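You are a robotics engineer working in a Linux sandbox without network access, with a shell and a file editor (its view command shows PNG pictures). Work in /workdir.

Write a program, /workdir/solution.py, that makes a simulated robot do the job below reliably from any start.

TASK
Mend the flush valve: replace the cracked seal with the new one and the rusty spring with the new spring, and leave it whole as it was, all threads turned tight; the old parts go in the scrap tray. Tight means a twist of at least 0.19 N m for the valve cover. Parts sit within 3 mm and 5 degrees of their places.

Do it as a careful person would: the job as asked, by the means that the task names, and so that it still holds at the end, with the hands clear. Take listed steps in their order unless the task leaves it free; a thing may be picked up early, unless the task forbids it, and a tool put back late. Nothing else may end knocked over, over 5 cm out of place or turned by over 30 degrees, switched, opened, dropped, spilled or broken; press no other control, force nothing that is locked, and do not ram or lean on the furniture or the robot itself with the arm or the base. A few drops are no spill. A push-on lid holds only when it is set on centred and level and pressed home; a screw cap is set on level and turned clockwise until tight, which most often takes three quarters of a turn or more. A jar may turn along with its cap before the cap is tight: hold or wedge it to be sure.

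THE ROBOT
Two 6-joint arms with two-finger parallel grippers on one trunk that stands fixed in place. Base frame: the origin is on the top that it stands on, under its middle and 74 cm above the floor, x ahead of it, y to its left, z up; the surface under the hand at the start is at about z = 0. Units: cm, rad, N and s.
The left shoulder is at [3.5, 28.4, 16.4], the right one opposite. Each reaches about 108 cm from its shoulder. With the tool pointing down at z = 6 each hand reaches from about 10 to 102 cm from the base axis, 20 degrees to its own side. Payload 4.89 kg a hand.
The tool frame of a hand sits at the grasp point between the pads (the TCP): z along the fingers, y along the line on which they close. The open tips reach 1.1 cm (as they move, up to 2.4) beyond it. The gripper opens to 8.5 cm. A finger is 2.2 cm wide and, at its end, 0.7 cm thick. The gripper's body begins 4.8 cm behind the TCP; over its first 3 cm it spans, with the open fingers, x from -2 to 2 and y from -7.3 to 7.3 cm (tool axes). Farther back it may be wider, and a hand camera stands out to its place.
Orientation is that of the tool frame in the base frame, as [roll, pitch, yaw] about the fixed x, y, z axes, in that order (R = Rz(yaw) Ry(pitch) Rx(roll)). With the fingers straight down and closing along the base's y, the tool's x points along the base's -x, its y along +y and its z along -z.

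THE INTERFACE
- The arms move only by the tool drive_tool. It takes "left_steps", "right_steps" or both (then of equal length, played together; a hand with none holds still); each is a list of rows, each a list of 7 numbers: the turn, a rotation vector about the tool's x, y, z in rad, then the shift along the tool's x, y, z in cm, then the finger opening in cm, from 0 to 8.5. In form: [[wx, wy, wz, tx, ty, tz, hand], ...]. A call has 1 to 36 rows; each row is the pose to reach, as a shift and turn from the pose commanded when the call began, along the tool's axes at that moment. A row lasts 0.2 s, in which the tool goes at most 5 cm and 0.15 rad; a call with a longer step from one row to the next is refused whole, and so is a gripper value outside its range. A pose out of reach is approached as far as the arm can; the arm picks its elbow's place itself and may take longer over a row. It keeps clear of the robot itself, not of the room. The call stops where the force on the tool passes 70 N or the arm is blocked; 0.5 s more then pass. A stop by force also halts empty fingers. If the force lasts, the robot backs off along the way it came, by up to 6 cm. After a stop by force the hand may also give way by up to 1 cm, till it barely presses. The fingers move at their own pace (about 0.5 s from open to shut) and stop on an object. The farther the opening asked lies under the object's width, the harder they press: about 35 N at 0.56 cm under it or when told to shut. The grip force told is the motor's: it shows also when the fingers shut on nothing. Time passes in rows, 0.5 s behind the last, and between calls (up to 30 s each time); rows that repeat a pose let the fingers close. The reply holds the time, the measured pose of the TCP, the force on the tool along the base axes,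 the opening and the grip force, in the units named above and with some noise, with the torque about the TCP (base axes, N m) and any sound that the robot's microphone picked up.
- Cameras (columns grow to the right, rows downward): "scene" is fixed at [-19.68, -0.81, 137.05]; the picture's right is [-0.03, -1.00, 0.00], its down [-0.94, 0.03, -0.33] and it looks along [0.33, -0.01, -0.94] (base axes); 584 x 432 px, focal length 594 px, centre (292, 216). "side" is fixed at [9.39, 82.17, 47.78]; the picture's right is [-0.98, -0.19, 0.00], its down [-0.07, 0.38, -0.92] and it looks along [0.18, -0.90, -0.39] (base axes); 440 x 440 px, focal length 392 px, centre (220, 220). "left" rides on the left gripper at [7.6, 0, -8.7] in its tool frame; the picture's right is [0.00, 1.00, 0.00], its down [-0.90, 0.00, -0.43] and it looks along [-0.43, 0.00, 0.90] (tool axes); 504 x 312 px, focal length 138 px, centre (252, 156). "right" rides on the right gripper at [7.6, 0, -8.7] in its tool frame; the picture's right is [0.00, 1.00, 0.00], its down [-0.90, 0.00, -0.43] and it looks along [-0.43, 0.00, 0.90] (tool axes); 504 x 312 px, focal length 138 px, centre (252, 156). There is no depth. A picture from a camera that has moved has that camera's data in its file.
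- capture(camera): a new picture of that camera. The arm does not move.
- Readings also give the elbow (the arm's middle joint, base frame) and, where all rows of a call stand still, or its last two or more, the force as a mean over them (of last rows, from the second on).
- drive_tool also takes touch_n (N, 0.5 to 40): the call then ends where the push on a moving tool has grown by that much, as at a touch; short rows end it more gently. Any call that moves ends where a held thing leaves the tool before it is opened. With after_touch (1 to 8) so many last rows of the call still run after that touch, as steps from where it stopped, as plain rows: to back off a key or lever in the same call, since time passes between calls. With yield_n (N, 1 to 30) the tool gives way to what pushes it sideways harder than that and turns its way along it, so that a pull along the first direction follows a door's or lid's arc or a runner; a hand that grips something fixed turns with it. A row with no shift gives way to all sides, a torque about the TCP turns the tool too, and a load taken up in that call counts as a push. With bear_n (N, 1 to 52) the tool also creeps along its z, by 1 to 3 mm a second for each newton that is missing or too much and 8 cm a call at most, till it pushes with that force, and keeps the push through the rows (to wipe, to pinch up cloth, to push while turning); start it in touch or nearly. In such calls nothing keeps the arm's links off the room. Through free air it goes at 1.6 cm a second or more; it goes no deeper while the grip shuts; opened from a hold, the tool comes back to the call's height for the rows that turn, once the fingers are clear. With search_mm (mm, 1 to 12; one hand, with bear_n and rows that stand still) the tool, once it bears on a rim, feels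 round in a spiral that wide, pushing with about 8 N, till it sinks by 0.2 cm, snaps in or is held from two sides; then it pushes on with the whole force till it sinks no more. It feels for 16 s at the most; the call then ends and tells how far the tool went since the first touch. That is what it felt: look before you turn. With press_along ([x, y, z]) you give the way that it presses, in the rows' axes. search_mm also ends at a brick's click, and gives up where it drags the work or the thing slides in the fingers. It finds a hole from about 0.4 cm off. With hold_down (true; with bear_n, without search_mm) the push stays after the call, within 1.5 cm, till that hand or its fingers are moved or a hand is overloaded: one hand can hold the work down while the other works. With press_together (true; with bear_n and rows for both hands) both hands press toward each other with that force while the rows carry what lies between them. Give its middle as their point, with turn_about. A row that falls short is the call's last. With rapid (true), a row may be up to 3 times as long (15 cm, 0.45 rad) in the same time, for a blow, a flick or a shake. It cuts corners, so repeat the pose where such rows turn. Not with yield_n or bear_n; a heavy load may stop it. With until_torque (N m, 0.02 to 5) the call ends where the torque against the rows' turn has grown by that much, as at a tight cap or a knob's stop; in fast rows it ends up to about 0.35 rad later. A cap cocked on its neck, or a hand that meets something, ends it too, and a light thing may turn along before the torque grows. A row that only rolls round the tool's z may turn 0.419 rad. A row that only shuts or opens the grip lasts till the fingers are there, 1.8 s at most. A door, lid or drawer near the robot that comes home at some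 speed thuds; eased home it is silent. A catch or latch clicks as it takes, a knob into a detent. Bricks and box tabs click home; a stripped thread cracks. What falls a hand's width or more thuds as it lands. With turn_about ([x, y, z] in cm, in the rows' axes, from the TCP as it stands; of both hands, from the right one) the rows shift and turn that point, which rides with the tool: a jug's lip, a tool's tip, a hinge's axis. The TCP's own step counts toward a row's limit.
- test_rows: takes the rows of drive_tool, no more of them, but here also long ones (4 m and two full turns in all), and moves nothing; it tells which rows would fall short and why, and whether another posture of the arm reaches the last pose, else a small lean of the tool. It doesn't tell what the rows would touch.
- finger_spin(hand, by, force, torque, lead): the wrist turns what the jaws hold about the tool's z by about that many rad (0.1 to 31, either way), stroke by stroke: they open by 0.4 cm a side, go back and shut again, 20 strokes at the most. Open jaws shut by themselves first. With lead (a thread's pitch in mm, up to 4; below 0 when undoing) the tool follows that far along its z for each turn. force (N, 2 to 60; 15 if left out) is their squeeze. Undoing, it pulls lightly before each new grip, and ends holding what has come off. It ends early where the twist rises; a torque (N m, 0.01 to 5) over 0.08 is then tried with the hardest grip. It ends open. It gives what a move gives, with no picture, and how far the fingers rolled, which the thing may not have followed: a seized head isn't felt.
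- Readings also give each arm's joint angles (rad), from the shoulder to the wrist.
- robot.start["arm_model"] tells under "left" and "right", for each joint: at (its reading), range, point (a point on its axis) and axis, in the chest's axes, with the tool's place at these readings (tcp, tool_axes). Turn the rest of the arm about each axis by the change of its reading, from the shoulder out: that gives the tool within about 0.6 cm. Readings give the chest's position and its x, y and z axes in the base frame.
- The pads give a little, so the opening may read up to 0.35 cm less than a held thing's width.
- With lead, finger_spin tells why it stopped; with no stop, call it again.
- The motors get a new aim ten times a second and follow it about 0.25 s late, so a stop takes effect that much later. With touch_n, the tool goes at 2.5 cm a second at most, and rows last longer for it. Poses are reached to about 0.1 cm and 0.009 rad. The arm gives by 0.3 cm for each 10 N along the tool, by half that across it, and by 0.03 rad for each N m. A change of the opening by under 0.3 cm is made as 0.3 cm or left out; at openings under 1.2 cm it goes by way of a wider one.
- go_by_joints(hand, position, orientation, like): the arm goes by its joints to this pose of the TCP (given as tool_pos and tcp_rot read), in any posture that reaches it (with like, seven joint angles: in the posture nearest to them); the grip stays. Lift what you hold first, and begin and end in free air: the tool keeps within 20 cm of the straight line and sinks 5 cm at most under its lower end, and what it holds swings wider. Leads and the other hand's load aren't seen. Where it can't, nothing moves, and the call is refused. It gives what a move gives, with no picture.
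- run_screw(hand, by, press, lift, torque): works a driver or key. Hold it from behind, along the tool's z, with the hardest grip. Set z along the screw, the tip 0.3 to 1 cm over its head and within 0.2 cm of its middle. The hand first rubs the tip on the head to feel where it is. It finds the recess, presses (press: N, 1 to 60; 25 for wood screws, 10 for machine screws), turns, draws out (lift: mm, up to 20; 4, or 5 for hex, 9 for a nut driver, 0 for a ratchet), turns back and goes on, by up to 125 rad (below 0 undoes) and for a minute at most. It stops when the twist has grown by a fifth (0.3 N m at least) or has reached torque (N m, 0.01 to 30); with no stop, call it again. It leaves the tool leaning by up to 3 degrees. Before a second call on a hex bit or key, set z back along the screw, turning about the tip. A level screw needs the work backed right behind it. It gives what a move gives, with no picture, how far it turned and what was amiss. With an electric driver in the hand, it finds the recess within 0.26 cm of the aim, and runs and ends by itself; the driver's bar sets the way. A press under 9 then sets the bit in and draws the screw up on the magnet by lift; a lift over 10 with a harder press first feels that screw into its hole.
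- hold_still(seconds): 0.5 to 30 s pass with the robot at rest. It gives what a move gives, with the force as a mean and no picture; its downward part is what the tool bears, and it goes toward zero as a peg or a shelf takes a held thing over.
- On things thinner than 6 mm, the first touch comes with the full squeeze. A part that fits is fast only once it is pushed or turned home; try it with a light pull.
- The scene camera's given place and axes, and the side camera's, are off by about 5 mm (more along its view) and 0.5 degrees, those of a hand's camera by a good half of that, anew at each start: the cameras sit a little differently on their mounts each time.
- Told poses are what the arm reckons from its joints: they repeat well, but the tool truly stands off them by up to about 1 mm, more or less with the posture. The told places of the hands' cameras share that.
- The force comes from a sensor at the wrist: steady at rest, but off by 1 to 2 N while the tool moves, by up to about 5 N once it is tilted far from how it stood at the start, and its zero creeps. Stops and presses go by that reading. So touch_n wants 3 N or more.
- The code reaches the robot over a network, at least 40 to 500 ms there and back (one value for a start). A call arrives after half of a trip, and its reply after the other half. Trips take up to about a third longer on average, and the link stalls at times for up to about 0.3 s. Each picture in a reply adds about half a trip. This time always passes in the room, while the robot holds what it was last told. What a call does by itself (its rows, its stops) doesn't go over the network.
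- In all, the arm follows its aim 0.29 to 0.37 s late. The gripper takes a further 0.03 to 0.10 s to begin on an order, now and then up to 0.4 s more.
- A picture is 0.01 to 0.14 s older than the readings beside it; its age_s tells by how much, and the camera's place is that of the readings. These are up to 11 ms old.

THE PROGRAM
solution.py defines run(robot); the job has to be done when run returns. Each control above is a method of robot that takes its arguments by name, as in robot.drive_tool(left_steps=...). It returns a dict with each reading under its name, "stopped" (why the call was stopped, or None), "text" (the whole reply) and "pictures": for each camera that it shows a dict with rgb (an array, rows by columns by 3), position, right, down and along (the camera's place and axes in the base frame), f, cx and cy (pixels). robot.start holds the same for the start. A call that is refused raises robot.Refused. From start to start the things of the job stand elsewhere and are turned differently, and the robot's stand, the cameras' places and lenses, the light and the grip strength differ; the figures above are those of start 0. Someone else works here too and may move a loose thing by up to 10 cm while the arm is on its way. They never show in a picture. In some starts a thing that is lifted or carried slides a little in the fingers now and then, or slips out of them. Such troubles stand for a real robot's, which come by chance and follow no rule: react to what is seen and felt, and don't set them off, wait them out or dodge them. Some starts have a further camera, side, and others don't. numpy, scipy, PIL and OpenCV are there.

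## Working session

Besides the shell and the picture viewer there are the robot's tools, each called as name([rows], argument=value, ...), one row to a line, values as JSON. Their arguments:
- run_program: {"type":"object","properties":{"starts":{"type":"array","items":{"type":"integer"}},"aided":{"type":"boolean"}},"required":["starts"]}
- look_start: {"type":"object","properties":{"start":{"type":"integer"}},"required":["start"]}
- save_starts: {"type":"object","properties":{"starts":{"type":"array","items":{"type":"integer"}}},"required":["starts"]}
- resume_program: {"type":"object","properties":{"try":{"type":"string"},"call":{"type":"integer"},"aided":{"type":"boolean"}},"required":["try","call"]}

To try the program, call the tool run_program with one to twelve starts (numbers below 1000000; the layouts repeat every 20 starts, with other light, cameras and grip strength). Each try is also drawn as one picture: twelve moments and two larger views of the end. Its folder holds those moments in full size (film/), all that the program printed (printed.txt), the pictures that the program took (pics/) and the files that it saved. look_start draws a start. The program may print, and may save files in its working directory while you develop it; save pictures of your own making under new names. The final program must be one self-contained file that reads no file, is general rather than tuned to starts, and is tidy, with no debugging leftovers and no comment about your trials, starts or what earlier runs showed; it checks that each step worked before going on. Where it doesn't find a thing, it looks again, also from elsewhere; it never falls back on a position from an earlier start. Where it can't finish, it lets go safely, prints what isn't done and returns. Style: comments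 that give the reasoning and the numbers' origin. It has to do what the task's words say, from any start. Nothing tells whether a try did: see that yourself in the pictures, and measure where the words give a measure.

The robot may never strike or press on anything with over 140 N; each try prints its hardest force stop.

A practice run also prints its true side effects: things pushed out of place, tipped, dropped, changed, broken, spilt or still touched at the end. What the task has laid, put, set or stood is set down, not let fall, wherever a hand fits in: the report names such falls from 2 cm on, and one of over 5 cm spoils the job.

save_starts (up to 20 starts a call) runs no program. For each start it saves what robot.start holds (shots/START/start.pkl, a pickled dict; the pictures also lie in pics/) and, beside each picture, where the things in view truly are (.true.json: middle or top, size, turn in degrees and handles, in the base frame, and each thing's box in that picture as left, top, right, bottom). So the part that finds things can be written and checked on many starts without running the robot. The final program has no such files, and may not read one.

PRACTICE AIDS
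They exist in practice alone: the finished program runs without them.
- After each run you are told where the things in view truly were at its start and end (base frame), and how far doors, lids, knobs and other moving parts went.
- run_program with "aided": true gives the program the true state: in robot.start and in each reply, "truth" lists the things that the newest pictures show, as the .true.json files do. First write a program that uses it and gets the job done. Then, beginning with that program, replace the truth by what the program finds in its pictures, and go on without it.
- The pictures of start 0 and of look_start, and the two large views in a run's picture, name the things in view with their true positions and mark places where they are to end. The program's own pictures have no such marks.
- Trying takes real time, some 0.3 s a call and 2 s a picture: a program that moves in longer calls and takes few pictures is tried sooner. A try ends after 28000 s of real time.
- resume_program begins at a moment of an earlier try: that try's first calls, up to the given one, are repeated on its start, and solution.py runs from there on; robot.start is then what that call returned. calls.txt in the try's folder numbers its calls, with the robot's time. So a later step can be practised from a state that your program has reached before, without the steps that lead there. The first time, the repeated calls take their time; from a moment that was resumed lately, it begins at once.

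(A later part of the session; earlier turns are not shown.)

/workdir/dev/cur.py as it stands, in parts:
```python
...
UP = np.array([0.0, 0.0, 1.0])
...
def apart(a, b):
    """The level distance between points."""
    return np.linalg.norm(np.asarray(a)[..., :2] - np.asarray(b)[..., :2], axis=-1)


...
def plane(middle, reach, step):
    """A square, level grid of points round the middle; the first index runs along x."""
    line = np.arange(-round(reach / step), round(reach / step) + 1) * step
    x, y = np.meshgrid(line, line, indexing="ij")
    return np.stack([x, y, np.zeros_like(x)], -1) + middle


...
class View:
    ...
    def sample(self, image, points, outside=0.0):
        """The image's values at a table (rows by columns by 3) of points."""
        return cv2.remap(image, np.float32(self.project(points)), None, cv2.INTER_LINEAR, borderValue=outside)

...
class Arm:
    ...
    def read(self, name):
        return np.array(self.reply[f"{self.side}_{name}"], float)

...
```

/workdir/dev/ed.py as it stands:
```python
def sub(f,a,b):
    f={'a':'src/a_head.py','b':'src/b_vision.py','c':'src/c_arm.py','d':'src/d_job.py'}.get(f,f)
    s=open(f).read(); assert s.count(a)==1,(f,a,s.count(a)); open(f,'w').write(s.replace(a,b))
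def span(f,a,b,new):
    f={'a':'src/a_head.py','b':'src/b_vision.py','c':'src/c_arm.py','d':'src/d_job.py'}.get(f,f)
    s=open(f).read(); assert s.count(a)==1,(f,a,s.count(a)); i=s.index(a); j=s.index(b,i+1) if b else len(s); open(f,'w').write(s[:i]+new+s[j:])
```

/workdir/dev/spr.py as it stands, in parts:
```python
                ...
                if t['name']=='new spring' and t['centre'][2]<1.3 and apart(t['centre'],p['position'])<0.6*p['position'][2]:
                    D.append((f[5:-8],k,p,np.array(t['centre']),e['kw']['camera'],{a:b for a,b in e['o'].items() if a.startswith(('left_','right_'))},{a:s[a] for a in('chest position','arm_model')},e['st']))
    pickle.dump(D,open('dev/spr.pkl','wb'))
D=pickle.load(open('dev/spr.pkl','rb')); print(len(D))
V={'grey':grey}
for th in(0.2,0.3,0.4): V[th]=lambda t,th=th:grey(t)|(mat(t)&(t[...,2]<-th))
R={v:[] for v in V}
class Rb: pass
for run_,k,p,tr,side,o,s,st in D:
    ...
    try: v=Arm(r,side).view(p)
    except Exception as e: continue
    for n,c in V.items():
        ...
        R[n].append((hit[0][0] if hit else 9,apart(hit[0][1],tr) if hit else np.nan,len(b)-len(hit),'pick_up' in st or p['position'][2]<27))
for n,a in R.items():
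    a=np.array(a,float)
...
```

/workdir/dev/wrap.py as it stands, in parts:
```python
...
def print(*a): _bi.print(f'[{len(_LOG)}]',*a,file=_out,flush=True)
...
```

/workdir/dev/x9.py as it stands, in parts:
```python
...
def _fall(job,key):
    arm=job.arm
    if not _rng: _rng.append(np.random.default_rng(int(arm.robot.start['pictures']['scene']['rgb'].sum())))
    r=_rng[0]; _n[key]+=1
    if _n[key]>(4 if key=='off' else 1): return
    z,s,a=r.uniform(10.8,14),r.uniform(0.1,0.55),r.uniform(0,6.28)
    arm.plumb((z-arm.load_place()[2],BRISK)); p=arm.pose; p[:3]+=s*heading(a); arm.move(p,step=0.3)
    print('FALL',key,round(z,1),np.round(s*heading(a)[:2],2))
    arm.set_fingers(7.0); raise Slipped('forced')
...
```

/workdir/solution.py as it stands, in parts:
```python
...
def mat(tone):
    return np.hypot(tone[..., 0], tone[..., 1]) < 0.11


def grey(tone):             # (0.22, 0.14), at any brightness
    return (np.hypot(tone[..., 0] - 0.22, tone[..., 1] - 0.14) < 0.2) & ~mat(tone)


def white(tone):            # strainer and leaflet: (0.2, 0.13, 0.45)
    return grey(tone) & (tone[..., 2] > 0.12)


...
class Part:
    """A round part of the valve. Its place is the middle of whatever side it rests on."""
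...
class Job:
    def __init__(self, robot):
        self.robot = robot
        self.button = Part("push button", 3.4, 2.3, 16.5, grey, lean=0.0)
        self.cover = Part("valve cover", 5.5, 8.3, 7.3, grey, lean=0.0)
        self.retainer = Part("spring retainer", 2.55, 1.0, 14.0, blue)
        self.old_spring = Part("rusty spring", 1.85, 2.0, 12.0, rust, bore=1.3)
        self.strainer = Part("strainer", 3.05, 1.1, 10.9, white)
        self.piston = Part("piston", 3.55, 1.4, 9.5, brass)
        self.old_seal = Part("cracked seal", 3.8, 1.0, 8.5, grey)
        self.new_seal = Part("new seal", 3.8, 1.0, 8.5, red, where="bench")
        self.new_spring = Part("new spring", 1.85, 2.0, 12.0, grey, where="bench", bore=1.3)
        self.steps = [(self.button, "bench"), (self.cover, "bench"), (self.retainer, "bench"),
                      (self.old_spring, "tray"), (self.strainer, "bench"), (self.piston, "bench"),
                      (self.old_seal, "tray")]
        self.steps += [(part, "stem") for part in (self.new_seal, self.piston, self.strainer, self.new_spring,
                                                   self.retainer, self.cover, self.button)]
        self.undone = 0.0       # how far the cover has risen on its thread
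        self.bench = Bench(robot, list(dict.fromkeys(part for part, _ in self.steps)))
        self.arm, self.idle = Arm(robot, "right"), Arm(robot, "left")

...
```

```bash
cd /workdir && sed -i 's/    except Exception as e: continue/    except Setback: continue/; s/^class Rb: pass/class Rb: pass\nD=D[::2]/' dev/spr.py && timeout 550 python dev/spr.py 2>&1 | tail -12
```

```text
    try: v=Arm(r,side).view(p)
           ~~~^^^^^^^^
  File "/workdir/dev/cur.py", line 560, in __init__
    self.axes = self.read_axes()
                ~~~~~~~~~~~~~~^^
  File "/workdir/dev/cur.py", line 566, in read_axes
    return Rotation.from_euler("xyz", self.read("tcp_rot")).as_matrix()
                                      ~~~~~~~~~^^^^^^^^^^^
  File "/workdir/dev/cur.py", line 563, in read
    return np.array(self.reply[f"{self.side}_{name}"], float)
                    ~~~~~~~~~~^^^^^^^^^^^^^^^^^^^^^^^
KeyError: 'right_tcp_rot'
```

```bash
cd /workdir && rm dev/spr.pkl && sed -i "s/for a,b in e\['o'\].items() if a.startswith/for a,b in L[k-2]['o'].items() if a.startswith/; s/except Setback: continue/except (Setback,KeyError): continue/" dev/spr.py && timeout 560 python dev/spr.py 2>&1 | tail -12
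```

```text
2066
grey close 282 missed 45 doubt>1 8 err [0.31 0.6  1.04] false 480
grey far 751 missed 163 doubt>1 23 err [0.32 0.66 1.06] false 1540
0.2 close 282 missed 47 doubt>1 24 err [0.42 0.82 1.48] false 569
0.2 far 751 missed 168 doubt>1 42 err [0.38 0.75 1.48] false 1461
0.3 close 282 missed 44 doubt>1 16 err [0.35 0.7  1.35] false 591
0.3 far 751 missed 166 doubt>1 27 err [0.34 0.7  1.4 ] false 1539
0.4 close 282 missed 45 doubt>1 11 err [0.31 0.63 1.13] false 561
0.4 far 751 missed 164 doubt>1 24 err [0.32 0.66 1.24] false 1552
```

```bash
cd /workdir && python - <<'E'
s=open('dev/spr.py').read()
s=s.replace("D=D[::2]","D=[d for d in D if apart(d[3],d[2]['position'])<4]; ims=[]")
s=s.replace("in(0.2,0.3,0.4)","in(0.3,0.35,0.4,0.5)")
s=s.replace("for n,a in R.items():","""    if R['grey'][-1][0]>1 or R[0.4][-1][0]>1:
        print(run_,k,[round(float(R[n][-1][0]),1) for n in V],[round(float(R[n][-1][1]),1) for n in V]); ims.append(v.sample(p['rgb'],plane(tr+0.5*UP,3,0.06))[...,::-1])
ims+=[ims[0]*0]*(-len(ims)%12)
cv2.imwrite('pics/m.png',np.vstack([np.hstack(ims[i:i+12]) for i in range(0,len(ims),12)]))
for n,a in R.items():""")
open('dev/spr.py','w').write(s)
E
timeout 560 python dev/spr.py 2>&1 | tail -50
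```

```text
2066
018_start33 192 [1.5, 0.2, 0.2, 0.2, 0.3] [0.7, 0.4, 0.4, 0.4, 0.4]
019_start30 282 [0.7, 1.1, 1.3, 1.1, 0.9] [0.4, 0.5, 0.6, 0.6, 0.5]
019_start30 300 [0.6, 1.3, 1.1, 1.0, 0.7] [0.4, 0.6, 0.6, 0.6, 0.5]
019_start30 318 [0.7, 1.0, 1.2, 1.1, 0.8] [0.4, 0.6, 0.6, 0.6, 0.4]
019_start30 336 [0.8, 0.9, 1.2, 1.0, 1.0] [0.6, 0.6, 0.8, 0.6, 0.6]
030_start110 273 [0.4, 1.1, 1.2, 1.1, 0.9] [0.2, 0.2, 0.3, 0.2, 0.3]
030_start97 217 [9.0, 9.0, 9.0, 9.0, 9.0] [nan, nan, nan, nan, nan]
036_start142 248 [9.0, 0.2, 0.3, 0.3, 0.4] [nan, 0.3, 0.3, 0.2, 0.3]
grey close 269 missed 2 doubt>1 1 err [0.28 0.56 0.68] false 448
grey far 42 missed 0 doubt>1 0 err [0.26 0.53 0.68] false 100
0.3 close 269 missed 1 doubt>1 8 err [0.31 0.58 0.73] false 526
0.3 far 42 missed 0 doubt>1 0 err [0.26 0.57 0.75] false 110
0.35 close 269 missed 1 doubt>1 7 err [0.31 0.57 0.79] false 552
0.35 far 42 missed 0 doubt>1 0 err [0.25 0.54 0.69] false 102
0.4 close 269 missed 1 doubt>1 5 err [0.3  0.56 0.68] false 515
0.4 far 42 missed 0 doubt>1 0 err [0.26 0.54 0.68] false 101
0.5 close 269 missed 1 doubt>1 0 err [0.28 0.53 0.71] false 480
0.5 far 42 missed 0 doubt>1 0 err [0.26 0.53 0.68] false 100
```

View /workdir/pics/m.png

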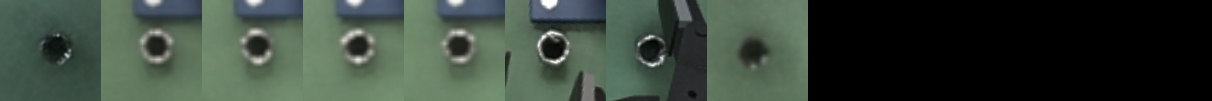

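```bash
cd /workdir && python - <<'E'
exec(open('dev/ed.py').read())
sub('b','''def white(tone): ''','''def steel(tone):            # new spring: grey, but in the hand's shadow a dark mirror of the mat
    return grey(tone) | (mat(tone) & (tone[..., 2] < -0.5))


def white(tone): ''')
sub('d','''Part("new spring", 1.85, 2.0, 12.0, grey,''','''Part("new spring", 1.85, 2.0, 12.0, steel,''')
sub('dev/x9.py',"(4 if key=='off' else 1)","(2 if key=='off' else 2)")
E
cat src/*.py dev/x9.py dev/wrap.py > solution.py; cat src/*.py | awk 'length>120'; python -c "import ast;ast.parse(open('solution.py').read())"
```

```text
(no output)
```

run_program(starts=[159,152,156,158,160,161,162,163], aided=true)

```text
start 159: the program ran to its end; ended at 514 s after 302 calls; force stops 0; side effects: none; picture: runs/040_start159/film.png
truly, at the start (base frame, cm): new seal middle [6.7, -21.4, 0.5], turned -13.0 degrees; new spring middle [15.1, -24.5, 1.0], turned 59.0 degrees; valve cover middle [19.3, -15.0, 11.5], turned -90.0 degrees; push button middle [19.3, -15.0, 17.6], turned -90.0 degrees; scrap top [22.8, 12.0, 0.4], turned -90.0 degrees; leaflet middle [51.1, -28.2, 13.3], turned -103.0 degrees
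truly, at the end (base frame, cm): new seal middle [6.7, -21.4, 0.5], turned -13.0 degrees; new spring middle [15.1, -24.5, 1.0], turned 59.0 degrees; valve cover middle [19.3, -15.0, 11.5], turned 38.0 degrees; push button middle [19.3, -15.0, 17.6], turned -75.0 degrees; scrap top [22.8, 12.0, 0.4], turned -90.0 degrees
real 715 cpu 8 ['[302] The valve is mended.']

start 152: the program ran to its end; ended at 440 s after 278 calls; force stops 0; side effects: none; picture: runs/040_start152/film.png
truly, at the start (base frame, cm): new seal middle [9.3, -26.6, 0.5], turned 174.0 degrees; new spring middle [44.4, -13.5, 1.0], turned -155.0 degrees; valve cover middle [24.3, 5.0, 11.5], turned -90.0 degrees; push button middle [24.3, 5.0, 17.6], turned -90.0 degrees; scrap top [27.8, 32.0, 0.4], turned -90.0 degrees; leaflet middle [50.0, 17.5, 13.3], turned -89.0 degrees; scrap tray middle [27.8, 32.0, 1.5], turned -90.0 degrees
truly, at the end (base frame, cm): new seal middle [9.3, -26.6, 0.5], turned 174.0 degrees; new spring middle [44.4, -13.5, 1.0], turned -155.0 degrees; valve cover middle [24.3, 5.0, 11.5], turned 170.0 degrees; push button middle [24.3, 5.0, 17.7], turned -68.0 degrees; scrap top [27.8, 32.0, 0.4], turned -90.0 degrees
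real 601 cpu 8 ['[278] The valve is mended.']

start 156: the program ran to its end; ended at 493 s after 279 calls; force stops 0; side effects: none; picture: runs/040_start156/film.png
truly, at the start (base frame, cm): new seal middle [25.6, 21.9, 0.5], turned -78.0 degrees; new spring middle [10.5, 8.3, 1.0], turned 60.0 degrees; valve cover middle [25.7, 5.0, 11.5], turned 90.0 degrees; push button middle [25.7, 5.0, 17.6], turned 90.0 degrees; scrap top [22.2, -22.0, 0.4], turned 90.0 degrees
truly, at the end (base frame, cm): new seal middle [25.6, 21.9, 0.5], turned -78.0 degrees; new spring middle [10.5, 8.3, 1.0], turned 60.0 degrees; valve cover middle [25.7, 5.0, 11.5], turned -44.0 degrees; push button middle [25.7, 5.0, 17.6], turned 90.0 degrees; scrap top [22.2, -22.0, 0.4], turned 90.0 degrees
real 654 cpu 8 ['[279] The valve is mended.']

start 158: the program ran to its end; ended at 488 s after 283 calls; force stops 0; side effects: none; picture: runs/040_start158/film.png
truly, at the start (base frame, cm): new seal middle [25.6, -45.2, 0.5], turned -71.0 degrees; new spring middle [33.6, -19.9, 1.0], turned -167.0 degrees; valve cover middle [24.3, -15.0, 11.5], turned -90.0 degrees; push button middle [24.3, -15.0, 17.6], turned -90.0 degrees; scrap top [27.8, 12.0, 0.4], turned -90.0 degrees; leaflet middle [52.6, -21.5, 13.3], turned -106.0 degrees
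truly, at the end (base frame, cm): new seal middle [25.6, -45.2, 0.5], turned -71.0 degrees; new spring middle [33.6, -19.9, 1.0], turned -167.0 degrees; valve cover middle [24.3, -15.0, 11.5], turned 148.0 degrees; push button middle [24.3, -15.0, 17.6], turned -90.0 degrees; scrap top [27.8, 12.0, 0.4], turned -90.0 degrees
real 666 cpu 8 ['[283] The valve is mended.']

start 160: the program ran to its end; ended at 453 s after 292 calls; force stops 0; side effects: none; picture: runs/040_start160/film.png
truly, at the start (base frame, cm): new seal middle [9.9, -20.9, 0.5], turned 164.0 degrees; new spring middle [16.2, -30.9, 1.0], turned -36.0 degrees; valve cover middle [19.3, 0.0, 11.5], turned -90.0 degrees; push button middle [19.3, 0.0, 17.6], turned -90.0 degrees; scrap top [22.8, 27.0, 0.4], turned -90.0 degrees; leaflet middle [44.5, -13.8, 13.3], turned -108.0 degrees
truly, at the end (base frame, cm): new seal middle [9.9, -20.9, 0.5], turned 164.0 degrees; new spring middle [16.2, -30.9, 1.0], turned -36.0 degrees; valve cover middle [19.3, 0.0, 11.5], turned 20.0 degrees; push button middle [19.3, 0.0, 17.6], turned -75.0 degrees; scrap top [22.8, 27.0, 0.4], turned -90.0 degrees
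real 618 cpu 8 ['[292] The valve is mended.']

start 161: the program ran to its end; ended at 473 s after 280 calls; force stops 0; side effects: none; picture: runs/040_start161/film.png
truly, at the start (base frame, cm): new seal middle [10.0, -22.8, 0.5], turned 114.0 degrees; new spring middle [29.9, -14.7, 1.0], turned 59.0 degrees; valve cover middle [24.3, -5.0, 11.5], turned -90.0 degrees; push button middle [24.3, -5.0, 17.6], turned -90.0 degrees; scrap top [27.8, 22.0, 0.4], turned -90.0 degrees; leaflet middle [58.8, -12.0, 13.3], turned -91.0 degrees; scrap tray middle [27.8, 22.0, 1.5], turned -90.0 degrees
truly, at the end (base frame, cm): new seal middle [10.0, -22.8, 0.5], turned 114.0 degrees; new spring middle [29.9, -14.7, 1.0], turned 59.0 degrees; valve cover middle [24.3, -5.0, 11.5], turned 109.0 degrees; push button middle [24.3, -5.0, 17.6], turned -75.0 degrees; scrap top [27.8, 22.0, 0.4], turned -90.0 degrees
real 617 cpu 8 ['[280] The valve is mended.']

start 162: the program ran to its end; ended at 508 s after 292 calls; force stops 0; side effects: none; picture: runs/040_start162/film.png
truly, at the start (base frame, cm): new seal middle [34.9, -26.9, 0.5], turned 67.0 degrees; new spring middle [22.5, -40.6, 1.0], turned 78.0 degrees; valve cover middle [24.3, -15.0, 11.5], turned -90.0 degrees; push button middle [24.3, -15.0, 17.6], turned -90.0 degrees; scrap top [27.8, 12.0, 0.4], turned -90.0 degrees; leaflet middle [58.0, -16.8, 13.3], turned -82.0 degrees
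truly, at the end (base frame, cm): new seal middle [34.9, -26.9, 0.5], turned 67.0 degrees; new spring middle [22.5, -40.6, 1.0], turned 78.0 degrees; valve cover middle [24.3, -15.0, 11.5], turned 54.0 degrees; push button middle [24.3, -15.0, 17.6], turned -105.0 degrees; scrap top [27.8, 12.0, 0.4], turned -90.0 degrees
real 665 cpu 8 ['[292] The valve is mended.']

start 163: the program ran to its end; ended at 578 s after 330 calls; force stops 0; side effects: none; picture: runs/040_start163/film.png
truly, at the start (base frame, cm): new seal middle [22.9, -21.9, 0.5], turned -173.0 degrees; new spring middle [28.3, -28.7, 1.0], turned 45.0 degrees; valve cover middle [19.3, -10.0, 11.5], turned -90.0 degrees; push button middle [19.3, -10.0, 17.6], turned -90.0 degrees; scrap top [22.8, 17.0, 0.4], turned -90.0 degrees; leaflet middle [48.9, -9.9, 13.3], turned -84.0 degrees
truly, at the end (base frame, cm): new seal middle [22.9, -21.9, 0.5], turned -173.0 degrees; new spring middle [28.3, -28.7, 1.0], turned 45.0 degrees; valve cover middle [19.3, -10.0, 11.5], turned 73.0 degrees; push button middle [19.3, -10.0, 17.6], turned -105.0 degrees; scrap top [22.8, 17.0, 0.4], turned -90.0 degrees
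real 810 cpu 9 ['[330] The valve is mended.']
```

```bash
cd /workdir && cat src/*.py > solution.py; for d in runs/040_*; do echo == $d $(grep -c "TOP.*13\." $d/log.txt) hanging of $(grep -c TOP $d/log.txt); grep -v "forced\|FALL\|TOP\| is on\|mended" $d/log.txt | cut -c1-110; done
```

```text
== runs/040_start152 3 hanging of 4
[240] The valve cover took a twist of 0.96 N m.
== runs/040_start156 4 hanging of 4
[242] The valve cover took a twist of 0.43 N m.
== runs/040_start158 4 hanging of 4
[246] The valve cover took a twist of 0.63 N m.
== runs/040_start159 2 hanging of 4
[265] The valve cover took a twist of 0.42 N m.
== runs/040_start160 2 hanging of 4
[255] The valve cover took a twist of 0.59 N m.
== runs/040_start161 3 hanging of 4
[243] The valve cover took a twist of 0.42 N m.
== runs/040_start162 2 hanging of 4
[255] The valve cover took a twist of 0.84 N m.
== runs/040_start163 3 hanging of 4
[119] Setback: the valve cover has slipped out of the fingers.
[230] Setback: the valve cover has slipped out of the fingers.
[292] The valve cover took a twist of 0.63 N m.
```

```bash
cd /workdir && cat src/*.py > solution.py && cp solution.py dev/final_v5.py && cp -r src dev/src_v5 && wc -l solution.py && grep -c "open(\|pickle\|imwrite\|truth\|dev only" solution.py; diff dev/final_v4.py solution.py
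```

```text
1680 solution.py
0
29a30
> ROOF = 0.6                          # the cover's thickness where the stem passes through it
197a199,202
> def steel(tone):            # new spring: grey, but in the hand's shadow a dark mirror of the mat
>     return grey(tone) | (mat(tone) & (tone[..., 2] < -0.5))
> 
> 
646c651
<         count = max(int(np.ceil(abs(angle) / step)), 1)
---
>         count = int(np.ceil(max(abs(angle) / step, abs(rise) / GENTLE, 1)))
999c1004
<         self.new_spring = Part("new spring", 1.85, 2.0, 12.0, grey, where="bench", bore=1.3)
---
>         self.new_spring = Part("new spring", 1.85, 2.0, 12.0, steel, where="bench", bore=1.3)
1208c1213,1215
<         seat = arm.stem(part, part.seat + min(self.undone, THREAD) * (part is self.cover))
---
>         if part is self.cover and part.upset:
>             return self.grip_loose_cover(view)
>         seat = arm.stem(part, part.seat)
1212a1220,1236
>     def grip_loose_cover(self, view):
>         """Grip the cover after a mishap. If it fell back, it may hang askew with its roof on the stem's tip."""
>         arm, cover = self.arm, self.cover
>         tip, place = arm.stem(cover, STEM_TOP), arm.stem(cover, cover.seat + min(self.undone, THREAD))
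>         # Its top can be up to 2 cm aside before its wall meets the retainer.
>         tilt = find_circle(view, tip, cover.radii[2:], 2.2)[0] - tip
>         # The fingers close along that tilt, at a height midway between hanging and resting on the thread.
>         midway = at_height(place, (place[2] + STEM_TOP + ROOF - cover.height) / 2)
>         way = [at_height(midway + tilt / 2, OVER_STEM + 1.2), midway + tilt / 2, midway]
>         choices = [[pose_for(point, cover.hold(0.0), bearing, 0.0) for point in way]
>                    for bearing in BEARINGS if abs(tilt @ heading(bearing)) < PAD / 2]
>         _, low, centred = self.bench.go(arm, choices, WIDE, self.bench.solids(valve=False))
>         if arm.move(low, step=BRISK, touch_n=6):
>             raise Setback("the hand met something on its way down to the loose valve cover")
>         arm.move(centred, step=BRISK)
>         arm.grip(cover, place)
> 
1227c1251
<         place = arm.stem(cover, cover.seat + np.clip(self.undone, 0, THREAD))
---
>         place = arm.stem(cover, cover.seat + min(self.undone, THREAD))
1459c1483
<         self.thread_on(STEM_TOP - cover.height + 0.6, cover.seat + THREAD)     # its roof is 0.6 cm thick
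---
>         self.thread_on(STEM_TOP + ROOF - cover.height, cover.seat + THREAD)
1468c1492
<             self.undone -= PITCH * back / (2 * np.pi)
---
>             self.undone = max(self.undone - PITCH * back / (2 * np.pi), 0)
1530a1555,1557
>             if part is self.cover and goal == "stem":       # it may sit askew in the fingers, so it is gripped anew
>                 self.park()
>                 self.fetch(part)
```

run_program(starts=[4004,4005,4006,4007,4008,4009,4010,4011,4012,4013,4014,4015])

```text
start 4004: the program ran to its end; ended at 669 s after 388 calls; force stops 0; side effects: none; picture: runs/041_start4004/film.png
truly, at the start (base frame, cm): new seal middle [20.3, -23.4, 0.5], turned 17.0 degrees; new spring middle [24.5, -14.3, 1.0], turned 16.0 degrees; valve cover middle [19.3, 0.0, 11.5], turned -90.0 degrees; push button middle [19.3, 0.0, 17.6], turned -90.0 degrees; scrap top [22.8, 27.0, 0.4], turned -90.0 degrees; leaflet middle [50.6, 12.2, 13.3], turned -74.0 degrees
truly, at the end (base frame, cm): new seal middle [19.3, 0.0, 9.0], turned 139.0 degrees; new spring middle [19.3, 0.1, 13.0], turned 65.0 degrees; valve cover middle [19.3, 0.0, 11.5], turned 129.0 degrees; push button middle [19.3, 0.0, 17.6], turned -75.0 degrees; cracked seal middle [22.5, 29.2, 0.9], turned 120.0 degrees; rusty spring middle [22.5, 23.8, 1.4], turned -105.0 degrees; scrap top [22.8, 27.0, 0.4], turned -90.0 degrees
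The push button is on the bench.
The valve cover is on the bench.
The spring retainer is on the bench.
The rusty spring is in the tray.
The strainer is on the bench.
The piston is on the bench.
The cracked seal is in the tray.
Setback: the new seal isn't where it was.
The new seal is on the stem.
The piston is on the stem.
The strainer is on the stem.
The new spring is on the stem.
The spring retainer is on the stem.
The valve cover took a twist of 0.65 N m.
The valve cover is on the stem.
The push button is on the stem.
The valve is mended.

start 4005: the program ran to its end; ended at 598 s after 368 calls; force stops 0; side effects: none; picture: runs/041_start4005/film.png
truly, at the start (base frame, cm): new seal middle [10.3, 9.6, 0.5], turned -32.0 degrees; new spring middle [5.0, -16.3, 1.0], turned -67.0 degrees; valve cover middle [19.3, 0.0, 11.5], turned -90.0 degrees; push button middle [19.3, 0.0, 17.6], turned -90.0 degrees; scrap top [22.8, 27.0, 0.4], turned -90.0 degrees; leaflet middle [58.6, -4.7, 13.3], turned -79.0 degrees
truly, at the end (base frame, cm): new seal middle [19.4, 0.0, 9.0], turned 59.0 degrees; new spring middle [19.3, 0.0, 13.0], turned 25.0 degrees; valve cover middle [19.3, 0.0, 11.5], turned 105.0 degrees; push button middle [19.3, 0.0, 17.6], turned -75.0 degrees; cracked seal middle [22.5, 29.0, 0.9], turned 135.0 degrees; rusty spring middle [22.7, 23.4, 1.4], turned -105.0 degrees; scrap top [22.8, 27.0, 0.4], turned -90.0 degrees
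The push button is on the bench.
The valve cover is on the bench.
The spring retainer is on the bench.
The rusty spring is in the tray.
The strainer is on the bench.
The piston is on the bench.
The cracked seal is in the tray.
The new seal is on the stem.
The piston is on the stem.
The strainer is on the stem.
The new spring is on the stem.
The spring retainer is on the stem.
The valve cover took a twist of 0.65 N m.
The valve cover is on the stem.
The push button is on the stem.
The valve is mended.

start 4006: the program ran to its end; ended at 709 s after 386 calls; force stops 0; side effects: none; picture: runs/041_start4006/film.png
truly, at the start (base frame, cm): new seal middle [23.6, -16.8, 0.5], turned -63.0 degrees; new spring middle [13.3, -19.3, 1.0], turned 30.0 degrees; valve cover middle [19.3, -5.0, 11.5], turned -90.0 degrees; push button middle [19.3, -5.0, 17.6], turned -90.0 degrees; scrap top [22.8, 22.0, 0.4], turned -90.0 degrees; leaflet middle [51.2, 1.3, 13.3], turned -78.0 degrees
truly, at the end (base frame, cm): new seal middle [19.4, -5.0, 9.0], turned 73.0 degrees; new spring middle [19.3, -4.9, 13.0], turned 1.0 degrees; valve cover middle [19.3, -5.0, 11.5], turned 95.0 degrees; push button middle [19.3, -5.0, 17.7], turned -90.0 degrees; cracked seal middle [22.4, 24.3, 0.9], turned 119.0 degrees; rusty spring middle [22.5, 18.6, 1.4], turned -122.0 degrees; scrap top [22.8, 22.0, 0.4], turned -90.0 degrees
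The push button is on the bench.
The valve cover is on the bench.
The spring retainer is on the bench.
The rusty spring is in the tray.
The strainer is on the bench.
The piston is on the bench.
The cracked seal is in the tray.
The new seal is on the stem.
Setback: the piston isn't where it was.
The piston is on the stem.
The strainer is on the stem.
The new spring is on the stem.
The spring retainer is on the stem.
The valve cover took a twist of 0.73 N m.
The valve cover is on the stem.
The push button is on the stem.
The valve is mended.

start 4007: the program ran to its end; ended at 630 s after 378 calls; force stops 0; side effects: none; picture: runs/041_start4007/film.png
truly, at the start (base frame, cm): new seal middle [21.3, -20.4, 0.5], turned 22.0 degrees; new spring middle [28.8, -28.7, 1.0], turned -166.0 degrees; valve cover middle [24.3, -10.0, 11.5], turned -90.0 degrees; push button middle [24.3, -10.0, 17.6], turned -90.0 degrees; scrap top [27.8, 17.0, 0.4], turned -90.0 degrees; leaflet middle [60.0, -6.4, 13.3], turned -105.0 degrees
truly, at the end (base frame, cm): new seal middle [24.3, -10.0, 9.0], turned -128.0 degrees; new spring middle [24.3, -10.0, 13.0], turned -60.0 degrees; valve cover middle [24.3, -10.0, 11.5], turned 102.0 degrees; push button middle [24.3, -10.0, 17.6], turned -75.0 degrees; cracked seal middle [28.0, 17.5, 0.9], turned -164.0 degrees; rusty spring middle [27.8, 13.0, 1.4], turned -164.0 degrees; scrap top [27.8, 17.0, 0.4], turned -90.0 degrees
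The push button is on the bench.
The valve cover is on the bench.
The spring retainer is on the bench.
The rusty spring is in the tray.
The strainer is on the bench.
The piston is on the bench.
The cracked seal is in the tray.
The new seal is on the stem.
The piston is on the stem.
Setback: the strainer isn't where it was.
The strainer is on the stem.
The new spring is on the stem.
The spring retainer is on the stem.
The valve cover took a twist of 0.59 N m.
The valve cover is on the stem.
The push button is on the stem.
The valve is mended.

start 4008: the program ran to its end; ended at 601 s after 369 calls; force stops 0; side effects: none; picture: runs/041_start4008/film.png
truly, at the start (base frame, cm): new seal middle [21.5, -12.4, 0.5], turned 113.0 degrees; new spring middle [9.0, -7.3, 1.0], turned -109.0 degrees; valve cover middle [19.3, 0.0, 11.5], turned -90.0 degrees; push button middle [19.3, 0.0, 17.6], turned -90.0 degrees; scrap top [22.8, 27.0, 0.4], turned -90.0 degrees; leaflet middle [58.3, 11.0, 13.3], turned -96.0 degrees
truly, at the end (base frame, cm): new seal middle [19.3, 0.0, 9.0], turned -81.0 degrees; new spring middle [19.3, 0.0, 13.0], turned 27.0 degrees; valve cover middle [19.3, 0.0, 11.5], turned 103.0 degrees; push button middle [19.3, 0.0, 17.6], turned -90.0 degrees; cracked seal middle [22.4, 27.9, 0.9], turned -160.0 degrees; rusty spring middle [22.7, 23.5, 1.4], turned -105.0 degrees; scrap top [22.8, 27.0, 0.4], turned -90.0 degrees
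The push button is on the bench.
The valve cover is on the bench.
The spring retainer is on the bench.
The rusty spring is in the tray.
The strainer is on the bench.
The piston is on the bench.
The cracked seal is in the tray.
The new seal is on the stem.
The piston is on the stem.
The strainer is on the stem.
The new spring is on the stem.
The spring retainer is on the stem.
The valve cover took a twist of 0.88 N m.
The valve cover is on the stem.
The push button is on the stem.
The valve is mended.

start 4009: the program ran to its end; ended at 625 s after 392 calls; force stops 0; side effects: none; picture: runs/041_start4009/film.png
truly, at the start (base frame, cm): new seal middle [39.1, -16.9, 0.5], turned 71.0 degrees; new spring middle [30.2, -29.1, 1.0], turned -147.0 degrees; valve cover middle [24.3, -15.0, 11.5], turned -90.0 degrees; push button middle [24.3, -15.0, 17.6], turned -90.0 degrees; scrap top [27.8, 12.0, 0.4], turned -90.0 degrees; leaflet middle [57.9, -12.5, 13.3], turned -87.0 degrees
truly, at the end (base frame, cm): new seal middle [24.4, -15.0, 9.0], turned 175.0 degrees; new spring middle [24.3, -15.0, 13.0], turned -51.0 degrees; valve cover middle [24.3, -15.0, 11.5], turned 90.0 degrees; push button middle [24.3, -15.0, 17.6], turned -105.0 degrees; cracked seal middle [28.0, 12.6, 0.9], turned -164.0 degrees; rusty spring middle [28.0, 8.3, 1.4], turned -162.0 degrees; scrap top [27.8, 12.0, 0.4], turned -90.0 degrees
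The push button is on the bench.
The valve cover is on the bench.
The spring retainer is on the bench.
The rusty spring is in the tray.
Setback: the strainer has slipped out of the fingers.
The strainer is on the bench.
The piston is on the bench.
The cracked seal is in the tray.
The new seal is on the stem.
The piston is on the stem.
The strainer is on the stem.
Setback: the new spring isn't where it was.
The new spring is on the stem.
The spring retainer is on the stem.
The valve cover took a twist of 0.89 N m.
The valve cover is on the stem.
The push button is on the stem.
The valve is mended.

start 4010: the program ran to its end; ended at 554 s after 367 calls; force stops 0; side effects: none; picture: runs/041_start4010/film.png
truly, at the start (base frame, cm): new seal middle [13.3, -15.0, 0.5], turned -151.0 degrees; new spring middle [30.6, -9.6, 1.0], turned -150.0 degrees; valve cover middle [24.3, -5.0, 11.5], turned -90.0 degrees; push button middle [24.3, -5.0, 17.6], turned -90.0 degrees; scrap top [27.8, 22.0, 0.4], turned -90.0 degrees; leaflet middle [57.9, -3.1, 13.3], turned -83.0 degrees
truly, at the end (base frame, cm): new seal middle [24.3, -4.9, 9.0], turned -2.0 degrees; new spring middle [24.3, -4.9, 13.0], turned -1.0 degrees; valve cover middle [24.3, -5.0, 11.5], turned 95.0 degrees; push button middle [24.3, -5.0, 17.6], turned -90.0 degrees; cracked seal middle [27.5, 23.0, 0.9], turned -179.0 degrees; rusty spring middle [27.6, 18.4, 1.4], turned -135.0 degrees; scrap top [27.8, 22.0, 0.4], turned -90.0 degrees
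The push button is on the bench.
The valve cover is on the bench.
The spring retainer is on the bench.
The rusty spring is in the tray.
The strainer is on the bench.
The piston is on the bench.
The cracked seal is in the tray.
The new seal is on the stem.
The piston is on the stem.
The strainer is on the stem.
The new spring is on the stem.
The spring retainer is on the stem.
The valve cover took a twist of 0.64 N m.
The valve cover is on the stem.
The push button is on the stem.
The valve is mended.

start 4011: the program ran to its end; ended at 596 s after 388 calls; force stops 0; side effects: none; picture: runs/041_start4011/film.png
truly, at the start (base frame, cm): new seal middle [23.5, -20.5, 0.5], turned 176.0 degrees; new spring middle [30.8, -15.6, 1.0], turned 157.0 degrees; valve cover middle [24.3, -5.0, 11.5], turned -90.0 degrees; push button middle [24.3, -5.0, 17.6], turned -90.0 degrees; scrap top [27.8, 22.0, 0.4], turned -90.0 degrees; leaflet middle [59.2, 8.3, 13.3], turned -100.0 degrees; scrap tray middle [27.8, 22.0, 1.5], turned -90.0 degrees
truly, at the end (base frame, cm): new seal middle [24.3, -4.9, 9.0], turned -64.0 degrees; new spring middle [24.3, -4.9, 13.0], turned -39.0 degrees; valve cover middle [24.3, -5.0, 11.5], turned 96.0 degrees; push button middle [24.3, -5.0, 17.6], turned -90.0 degrees; cracked seal middle [27.6, 23.0, 0.9], turned -177.0 degrees; rusty spring middle [27.6, 18.4, 1.4], turned -134.0 degrees; scrap top [27.8, 22.0, 0.4], turned -90.0 degrees
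The push button is on the bench.
The valve cover is on the bench.
The spring retainer is on the bench.
The rusty spring is in the tray.
The strainer is on the bench.
The piston is on the bench.
The cracked seal is in the tray.
The new seal is on the stem.
The piston is on the stem.
The strainer is on the stem.
Setback: the new spring isn't where it was.
The new spring is on the stem.
The spring retainer is on the stem.
The valve cover took a twist of 0.85 N m.
The valve cover is on the stem.
The push button is on the stem.
The valve is mended.

start 4012: the program ran to its end; ended at 692 s after 420 calls; force stops 0; side effects: none; picture: runs/041_start4012/film.png
truly, at the start (base frame, cm): new seal middle [9.3, -26.6, 0.5], turned 174.0 degrees; new spring middle [44.4, -13.5, 1.0], turned -155.0 degrees; valve cover middle [24.3, 5.0, 11.5], turned -90.0 degrees; push button middle [24.3, 5.0, 17.6], turned -90.0 degrees; scrap top [27.8, 32.0, 0.4], turned -90.0 degrees; leaflet middle [50.0, 17.5, 13.3], turned -89.0 degrees; scrap tray middle [27.8, 32.0, 1.5], turned -90.0 degrees
truly, at the end (base frame, cm): new seal middle [24.3, 5.0, 9.0], turned -125.0 degrees; piston middle [24.4, 5.0, 10.2], turned 119.0 degrees; new spring middle [24.3, 5.0, 13.0], turned 16.0 degrees; valve cover middle [24.3, 5.0, 11.5], turned 106.0 degrees; push button middle [24.3, 5.0, 17.6], turned -75.0 degrees; cracked seal middle [28.1, 31.2, 0.9], turned -51.0 degrees; rusty spring middle [28.0, 35.9, 1.4], turned -43.0 degrees; scrap top [27.8, 32.0, 0.4], turned -90.0 degrees
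The push button is on the bench.
The valve cover is on the bench.
The spring retainer is on the bench.
The rusty spring is in the tray.
The strainer is on the bench.
The piston is on the bench.
The cracked seal is in the tray.
Setback: the left hand has no room to grip the new seal.
The new seal is on the stem.
The piston is on the stem.
The strainer is on the stem.
Setback: the new spring isn't where it was.
The new spring is on the stem.
The spring retainer is on the stem.
The valve cover took a twist of 0.57 N m.
The valve cover is on the stem.
The push button is on the stem.
The valve is mended.

start 4013: the program ran to its end; ended at 596 s after 388 calls; force stops 0; side effects: none; picture: runs/041_start4013/film.png
truly, at the start (base frame, cm): new seal middle [19.6, -25.0, 0.5], turned 27.0 degrees; new spring middle [26.4, -33.4, 1.0], turned 118.0 degrees; valve cover middle [19.3, -10.0, 11.5], turned -90.0 degrees; push button middle [19.3, -10.0, 17.6], turned -90.0 degrees; scrap top [22.8, 17.0, 0.4], turned -90.0 degrees; leaflet middle [51.7, -7.2, 13.3], turned -93.0 degrees
truly, at the end (base frame, cm): new seal middle [19.3, -10.0, 9.0], turned -139.0 degrees; new spring middle [19.3, -9.9, 13.0], turned -151.0 degrees; valve cover middle [19.3, -10.0, 11.5], turned 96.0 degrees; push button middle [19.3, -10.0, 17.6], turned -105.0 degrees; cracked seal middle [22.8, 17.7, 0.9], turned 135.0 degrees; rusty spring middle [22.8, 13.4, 1.4], turned 180.0 degrees; scrap top [22.8, 17.0, 0.4], turned -90.0 degrees
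The push button is on the bench.
The valve cover is on the bench.
The spring retainer is on the bench.
The rusty spring is in the tray.
The strainer is on the bench.
The piston is on the bench.
The cracked seal is in the tray.
The new seal is on the stem.
The piston is on the stem.
The strainer is on the stem.
The new spring is on the stem.
The spring retainer is on the stem.
Setback: the valve cover has slipped out of the fingers.
The valve cover took a twist of 0.57 N m.
The valve cover is on the stem.
The push button is on the stem.
The valve is mended.

start 4014: the program ran to its end; ended at 701 s after 394 calls; force stops 0; side effects: none; picture: runs/041_start4014/film.png
truly, at the start (base frame, cm): new seal middle [18.7, -9.9, 0.5], turned 37.0 degrees; new spring middle [9.0, -3.5, 1.0], turned 73.0 degrees; valve cover middle [19.3, 5.0, 11.5], turned -90.0 degrees; push button middle [19.3, 5.0, 17.6], turned -90.0 degrees; scrap top [22.8, 32.0, 0.4], turned -90.0 degrees; leaflet middle [54.4, 10.6, 13.3], turned -106.0 degrees
truly, at the end (base frame, cm): new seal middle [19.4, 5.0, 9.0], turned -9.0 degrees; new spring middle [19.3, 5.0, 13.0], turned -3.0 degrees; valve cover middle [19.3, 5.0, 11.5], turned 70.0 degrees; push button middle [19.3, 5.0, 17.6], turned -120.0 degrees; cracked seal middle [23.0, 29.4, 0.9], turned -59.0 degrees; rusty spring middle [23.3, 35.8, 1.4], turned 16.0 degrees; scrap top [22.8, 32.0, 0.4], turned -90.0 degrees
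The push button is on the bench.
The valve cover is on the bench.
The spring retainer is on the bench.
The rusty spring is in the tray.
The strainer is on the bench.
The piston is on the bench.
The cracked seal is in the tray.
The new seal is on the stem.
The piston is on the stem.
The strainer is on the stem.
The new spring is on the stem.
The spring retainer is on the stem.
The valve cover took a twist of 0.92 N m.
The valve cover is on the stem.
The push button is on the stem.
The valve is mended.

start 4015: the program ran to its end; ended at 709 s after 431 calls; force stops 0; side effects: none; picture: runs/041_start4015/film.png
truly, at the start (base frame, cm): new seal middle [5.0, 11.4, 0.5], turned 12.0 degrees; new spring middle [21.3, -7.3, 1.0], turned -84.0 degrees; valve cover middle [14.3, 5.0, 11.5], turned -90.0 degrees; push button middle [14.3, 5.0, 17.6], turned -90.0 degrees; scrap top [17.8, 32.0, 0.4], turned -90.0 degrees
truly, at the end (base frame, cm): new seal middle [14.2, 5.0, 9.0], turned 37.0 degrees; valve cover middle [14.3, 5.0, 11.5], turned 57.0 degrees; push button middle [14.3, 5.0, 17.6], turned -120.0 degrees; cracked seal middle [17.6, 31.2, 0.9], turned -35.0 degrees; rusty spring middle [17.8, 35.9, 1.4], turned -60.0 degrees; scrap top [17.8, 32.0, 0.4], turned -90.0 degrees
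The push button is on the bench.
The valve cover is on the bench.
The spring retainer is on the bench.
The rusty spring is in the tray.
The strainer is on the bench.
The piston is on the bench.
The cracked seal is in the tray.
Setback: the new seal isn't where it was.
The new seal is on the stem.
Setback: the piston has slipped out of the fingers.
The piston is on the stem.
The strainer is on the stem.
The new spring is on the stem.
The spring retainer is on the stem.
The valve cover took a twist of 0.85 N m.
The valve cover is on the stem.
The push button is on the stem.
The valve is mended.
```

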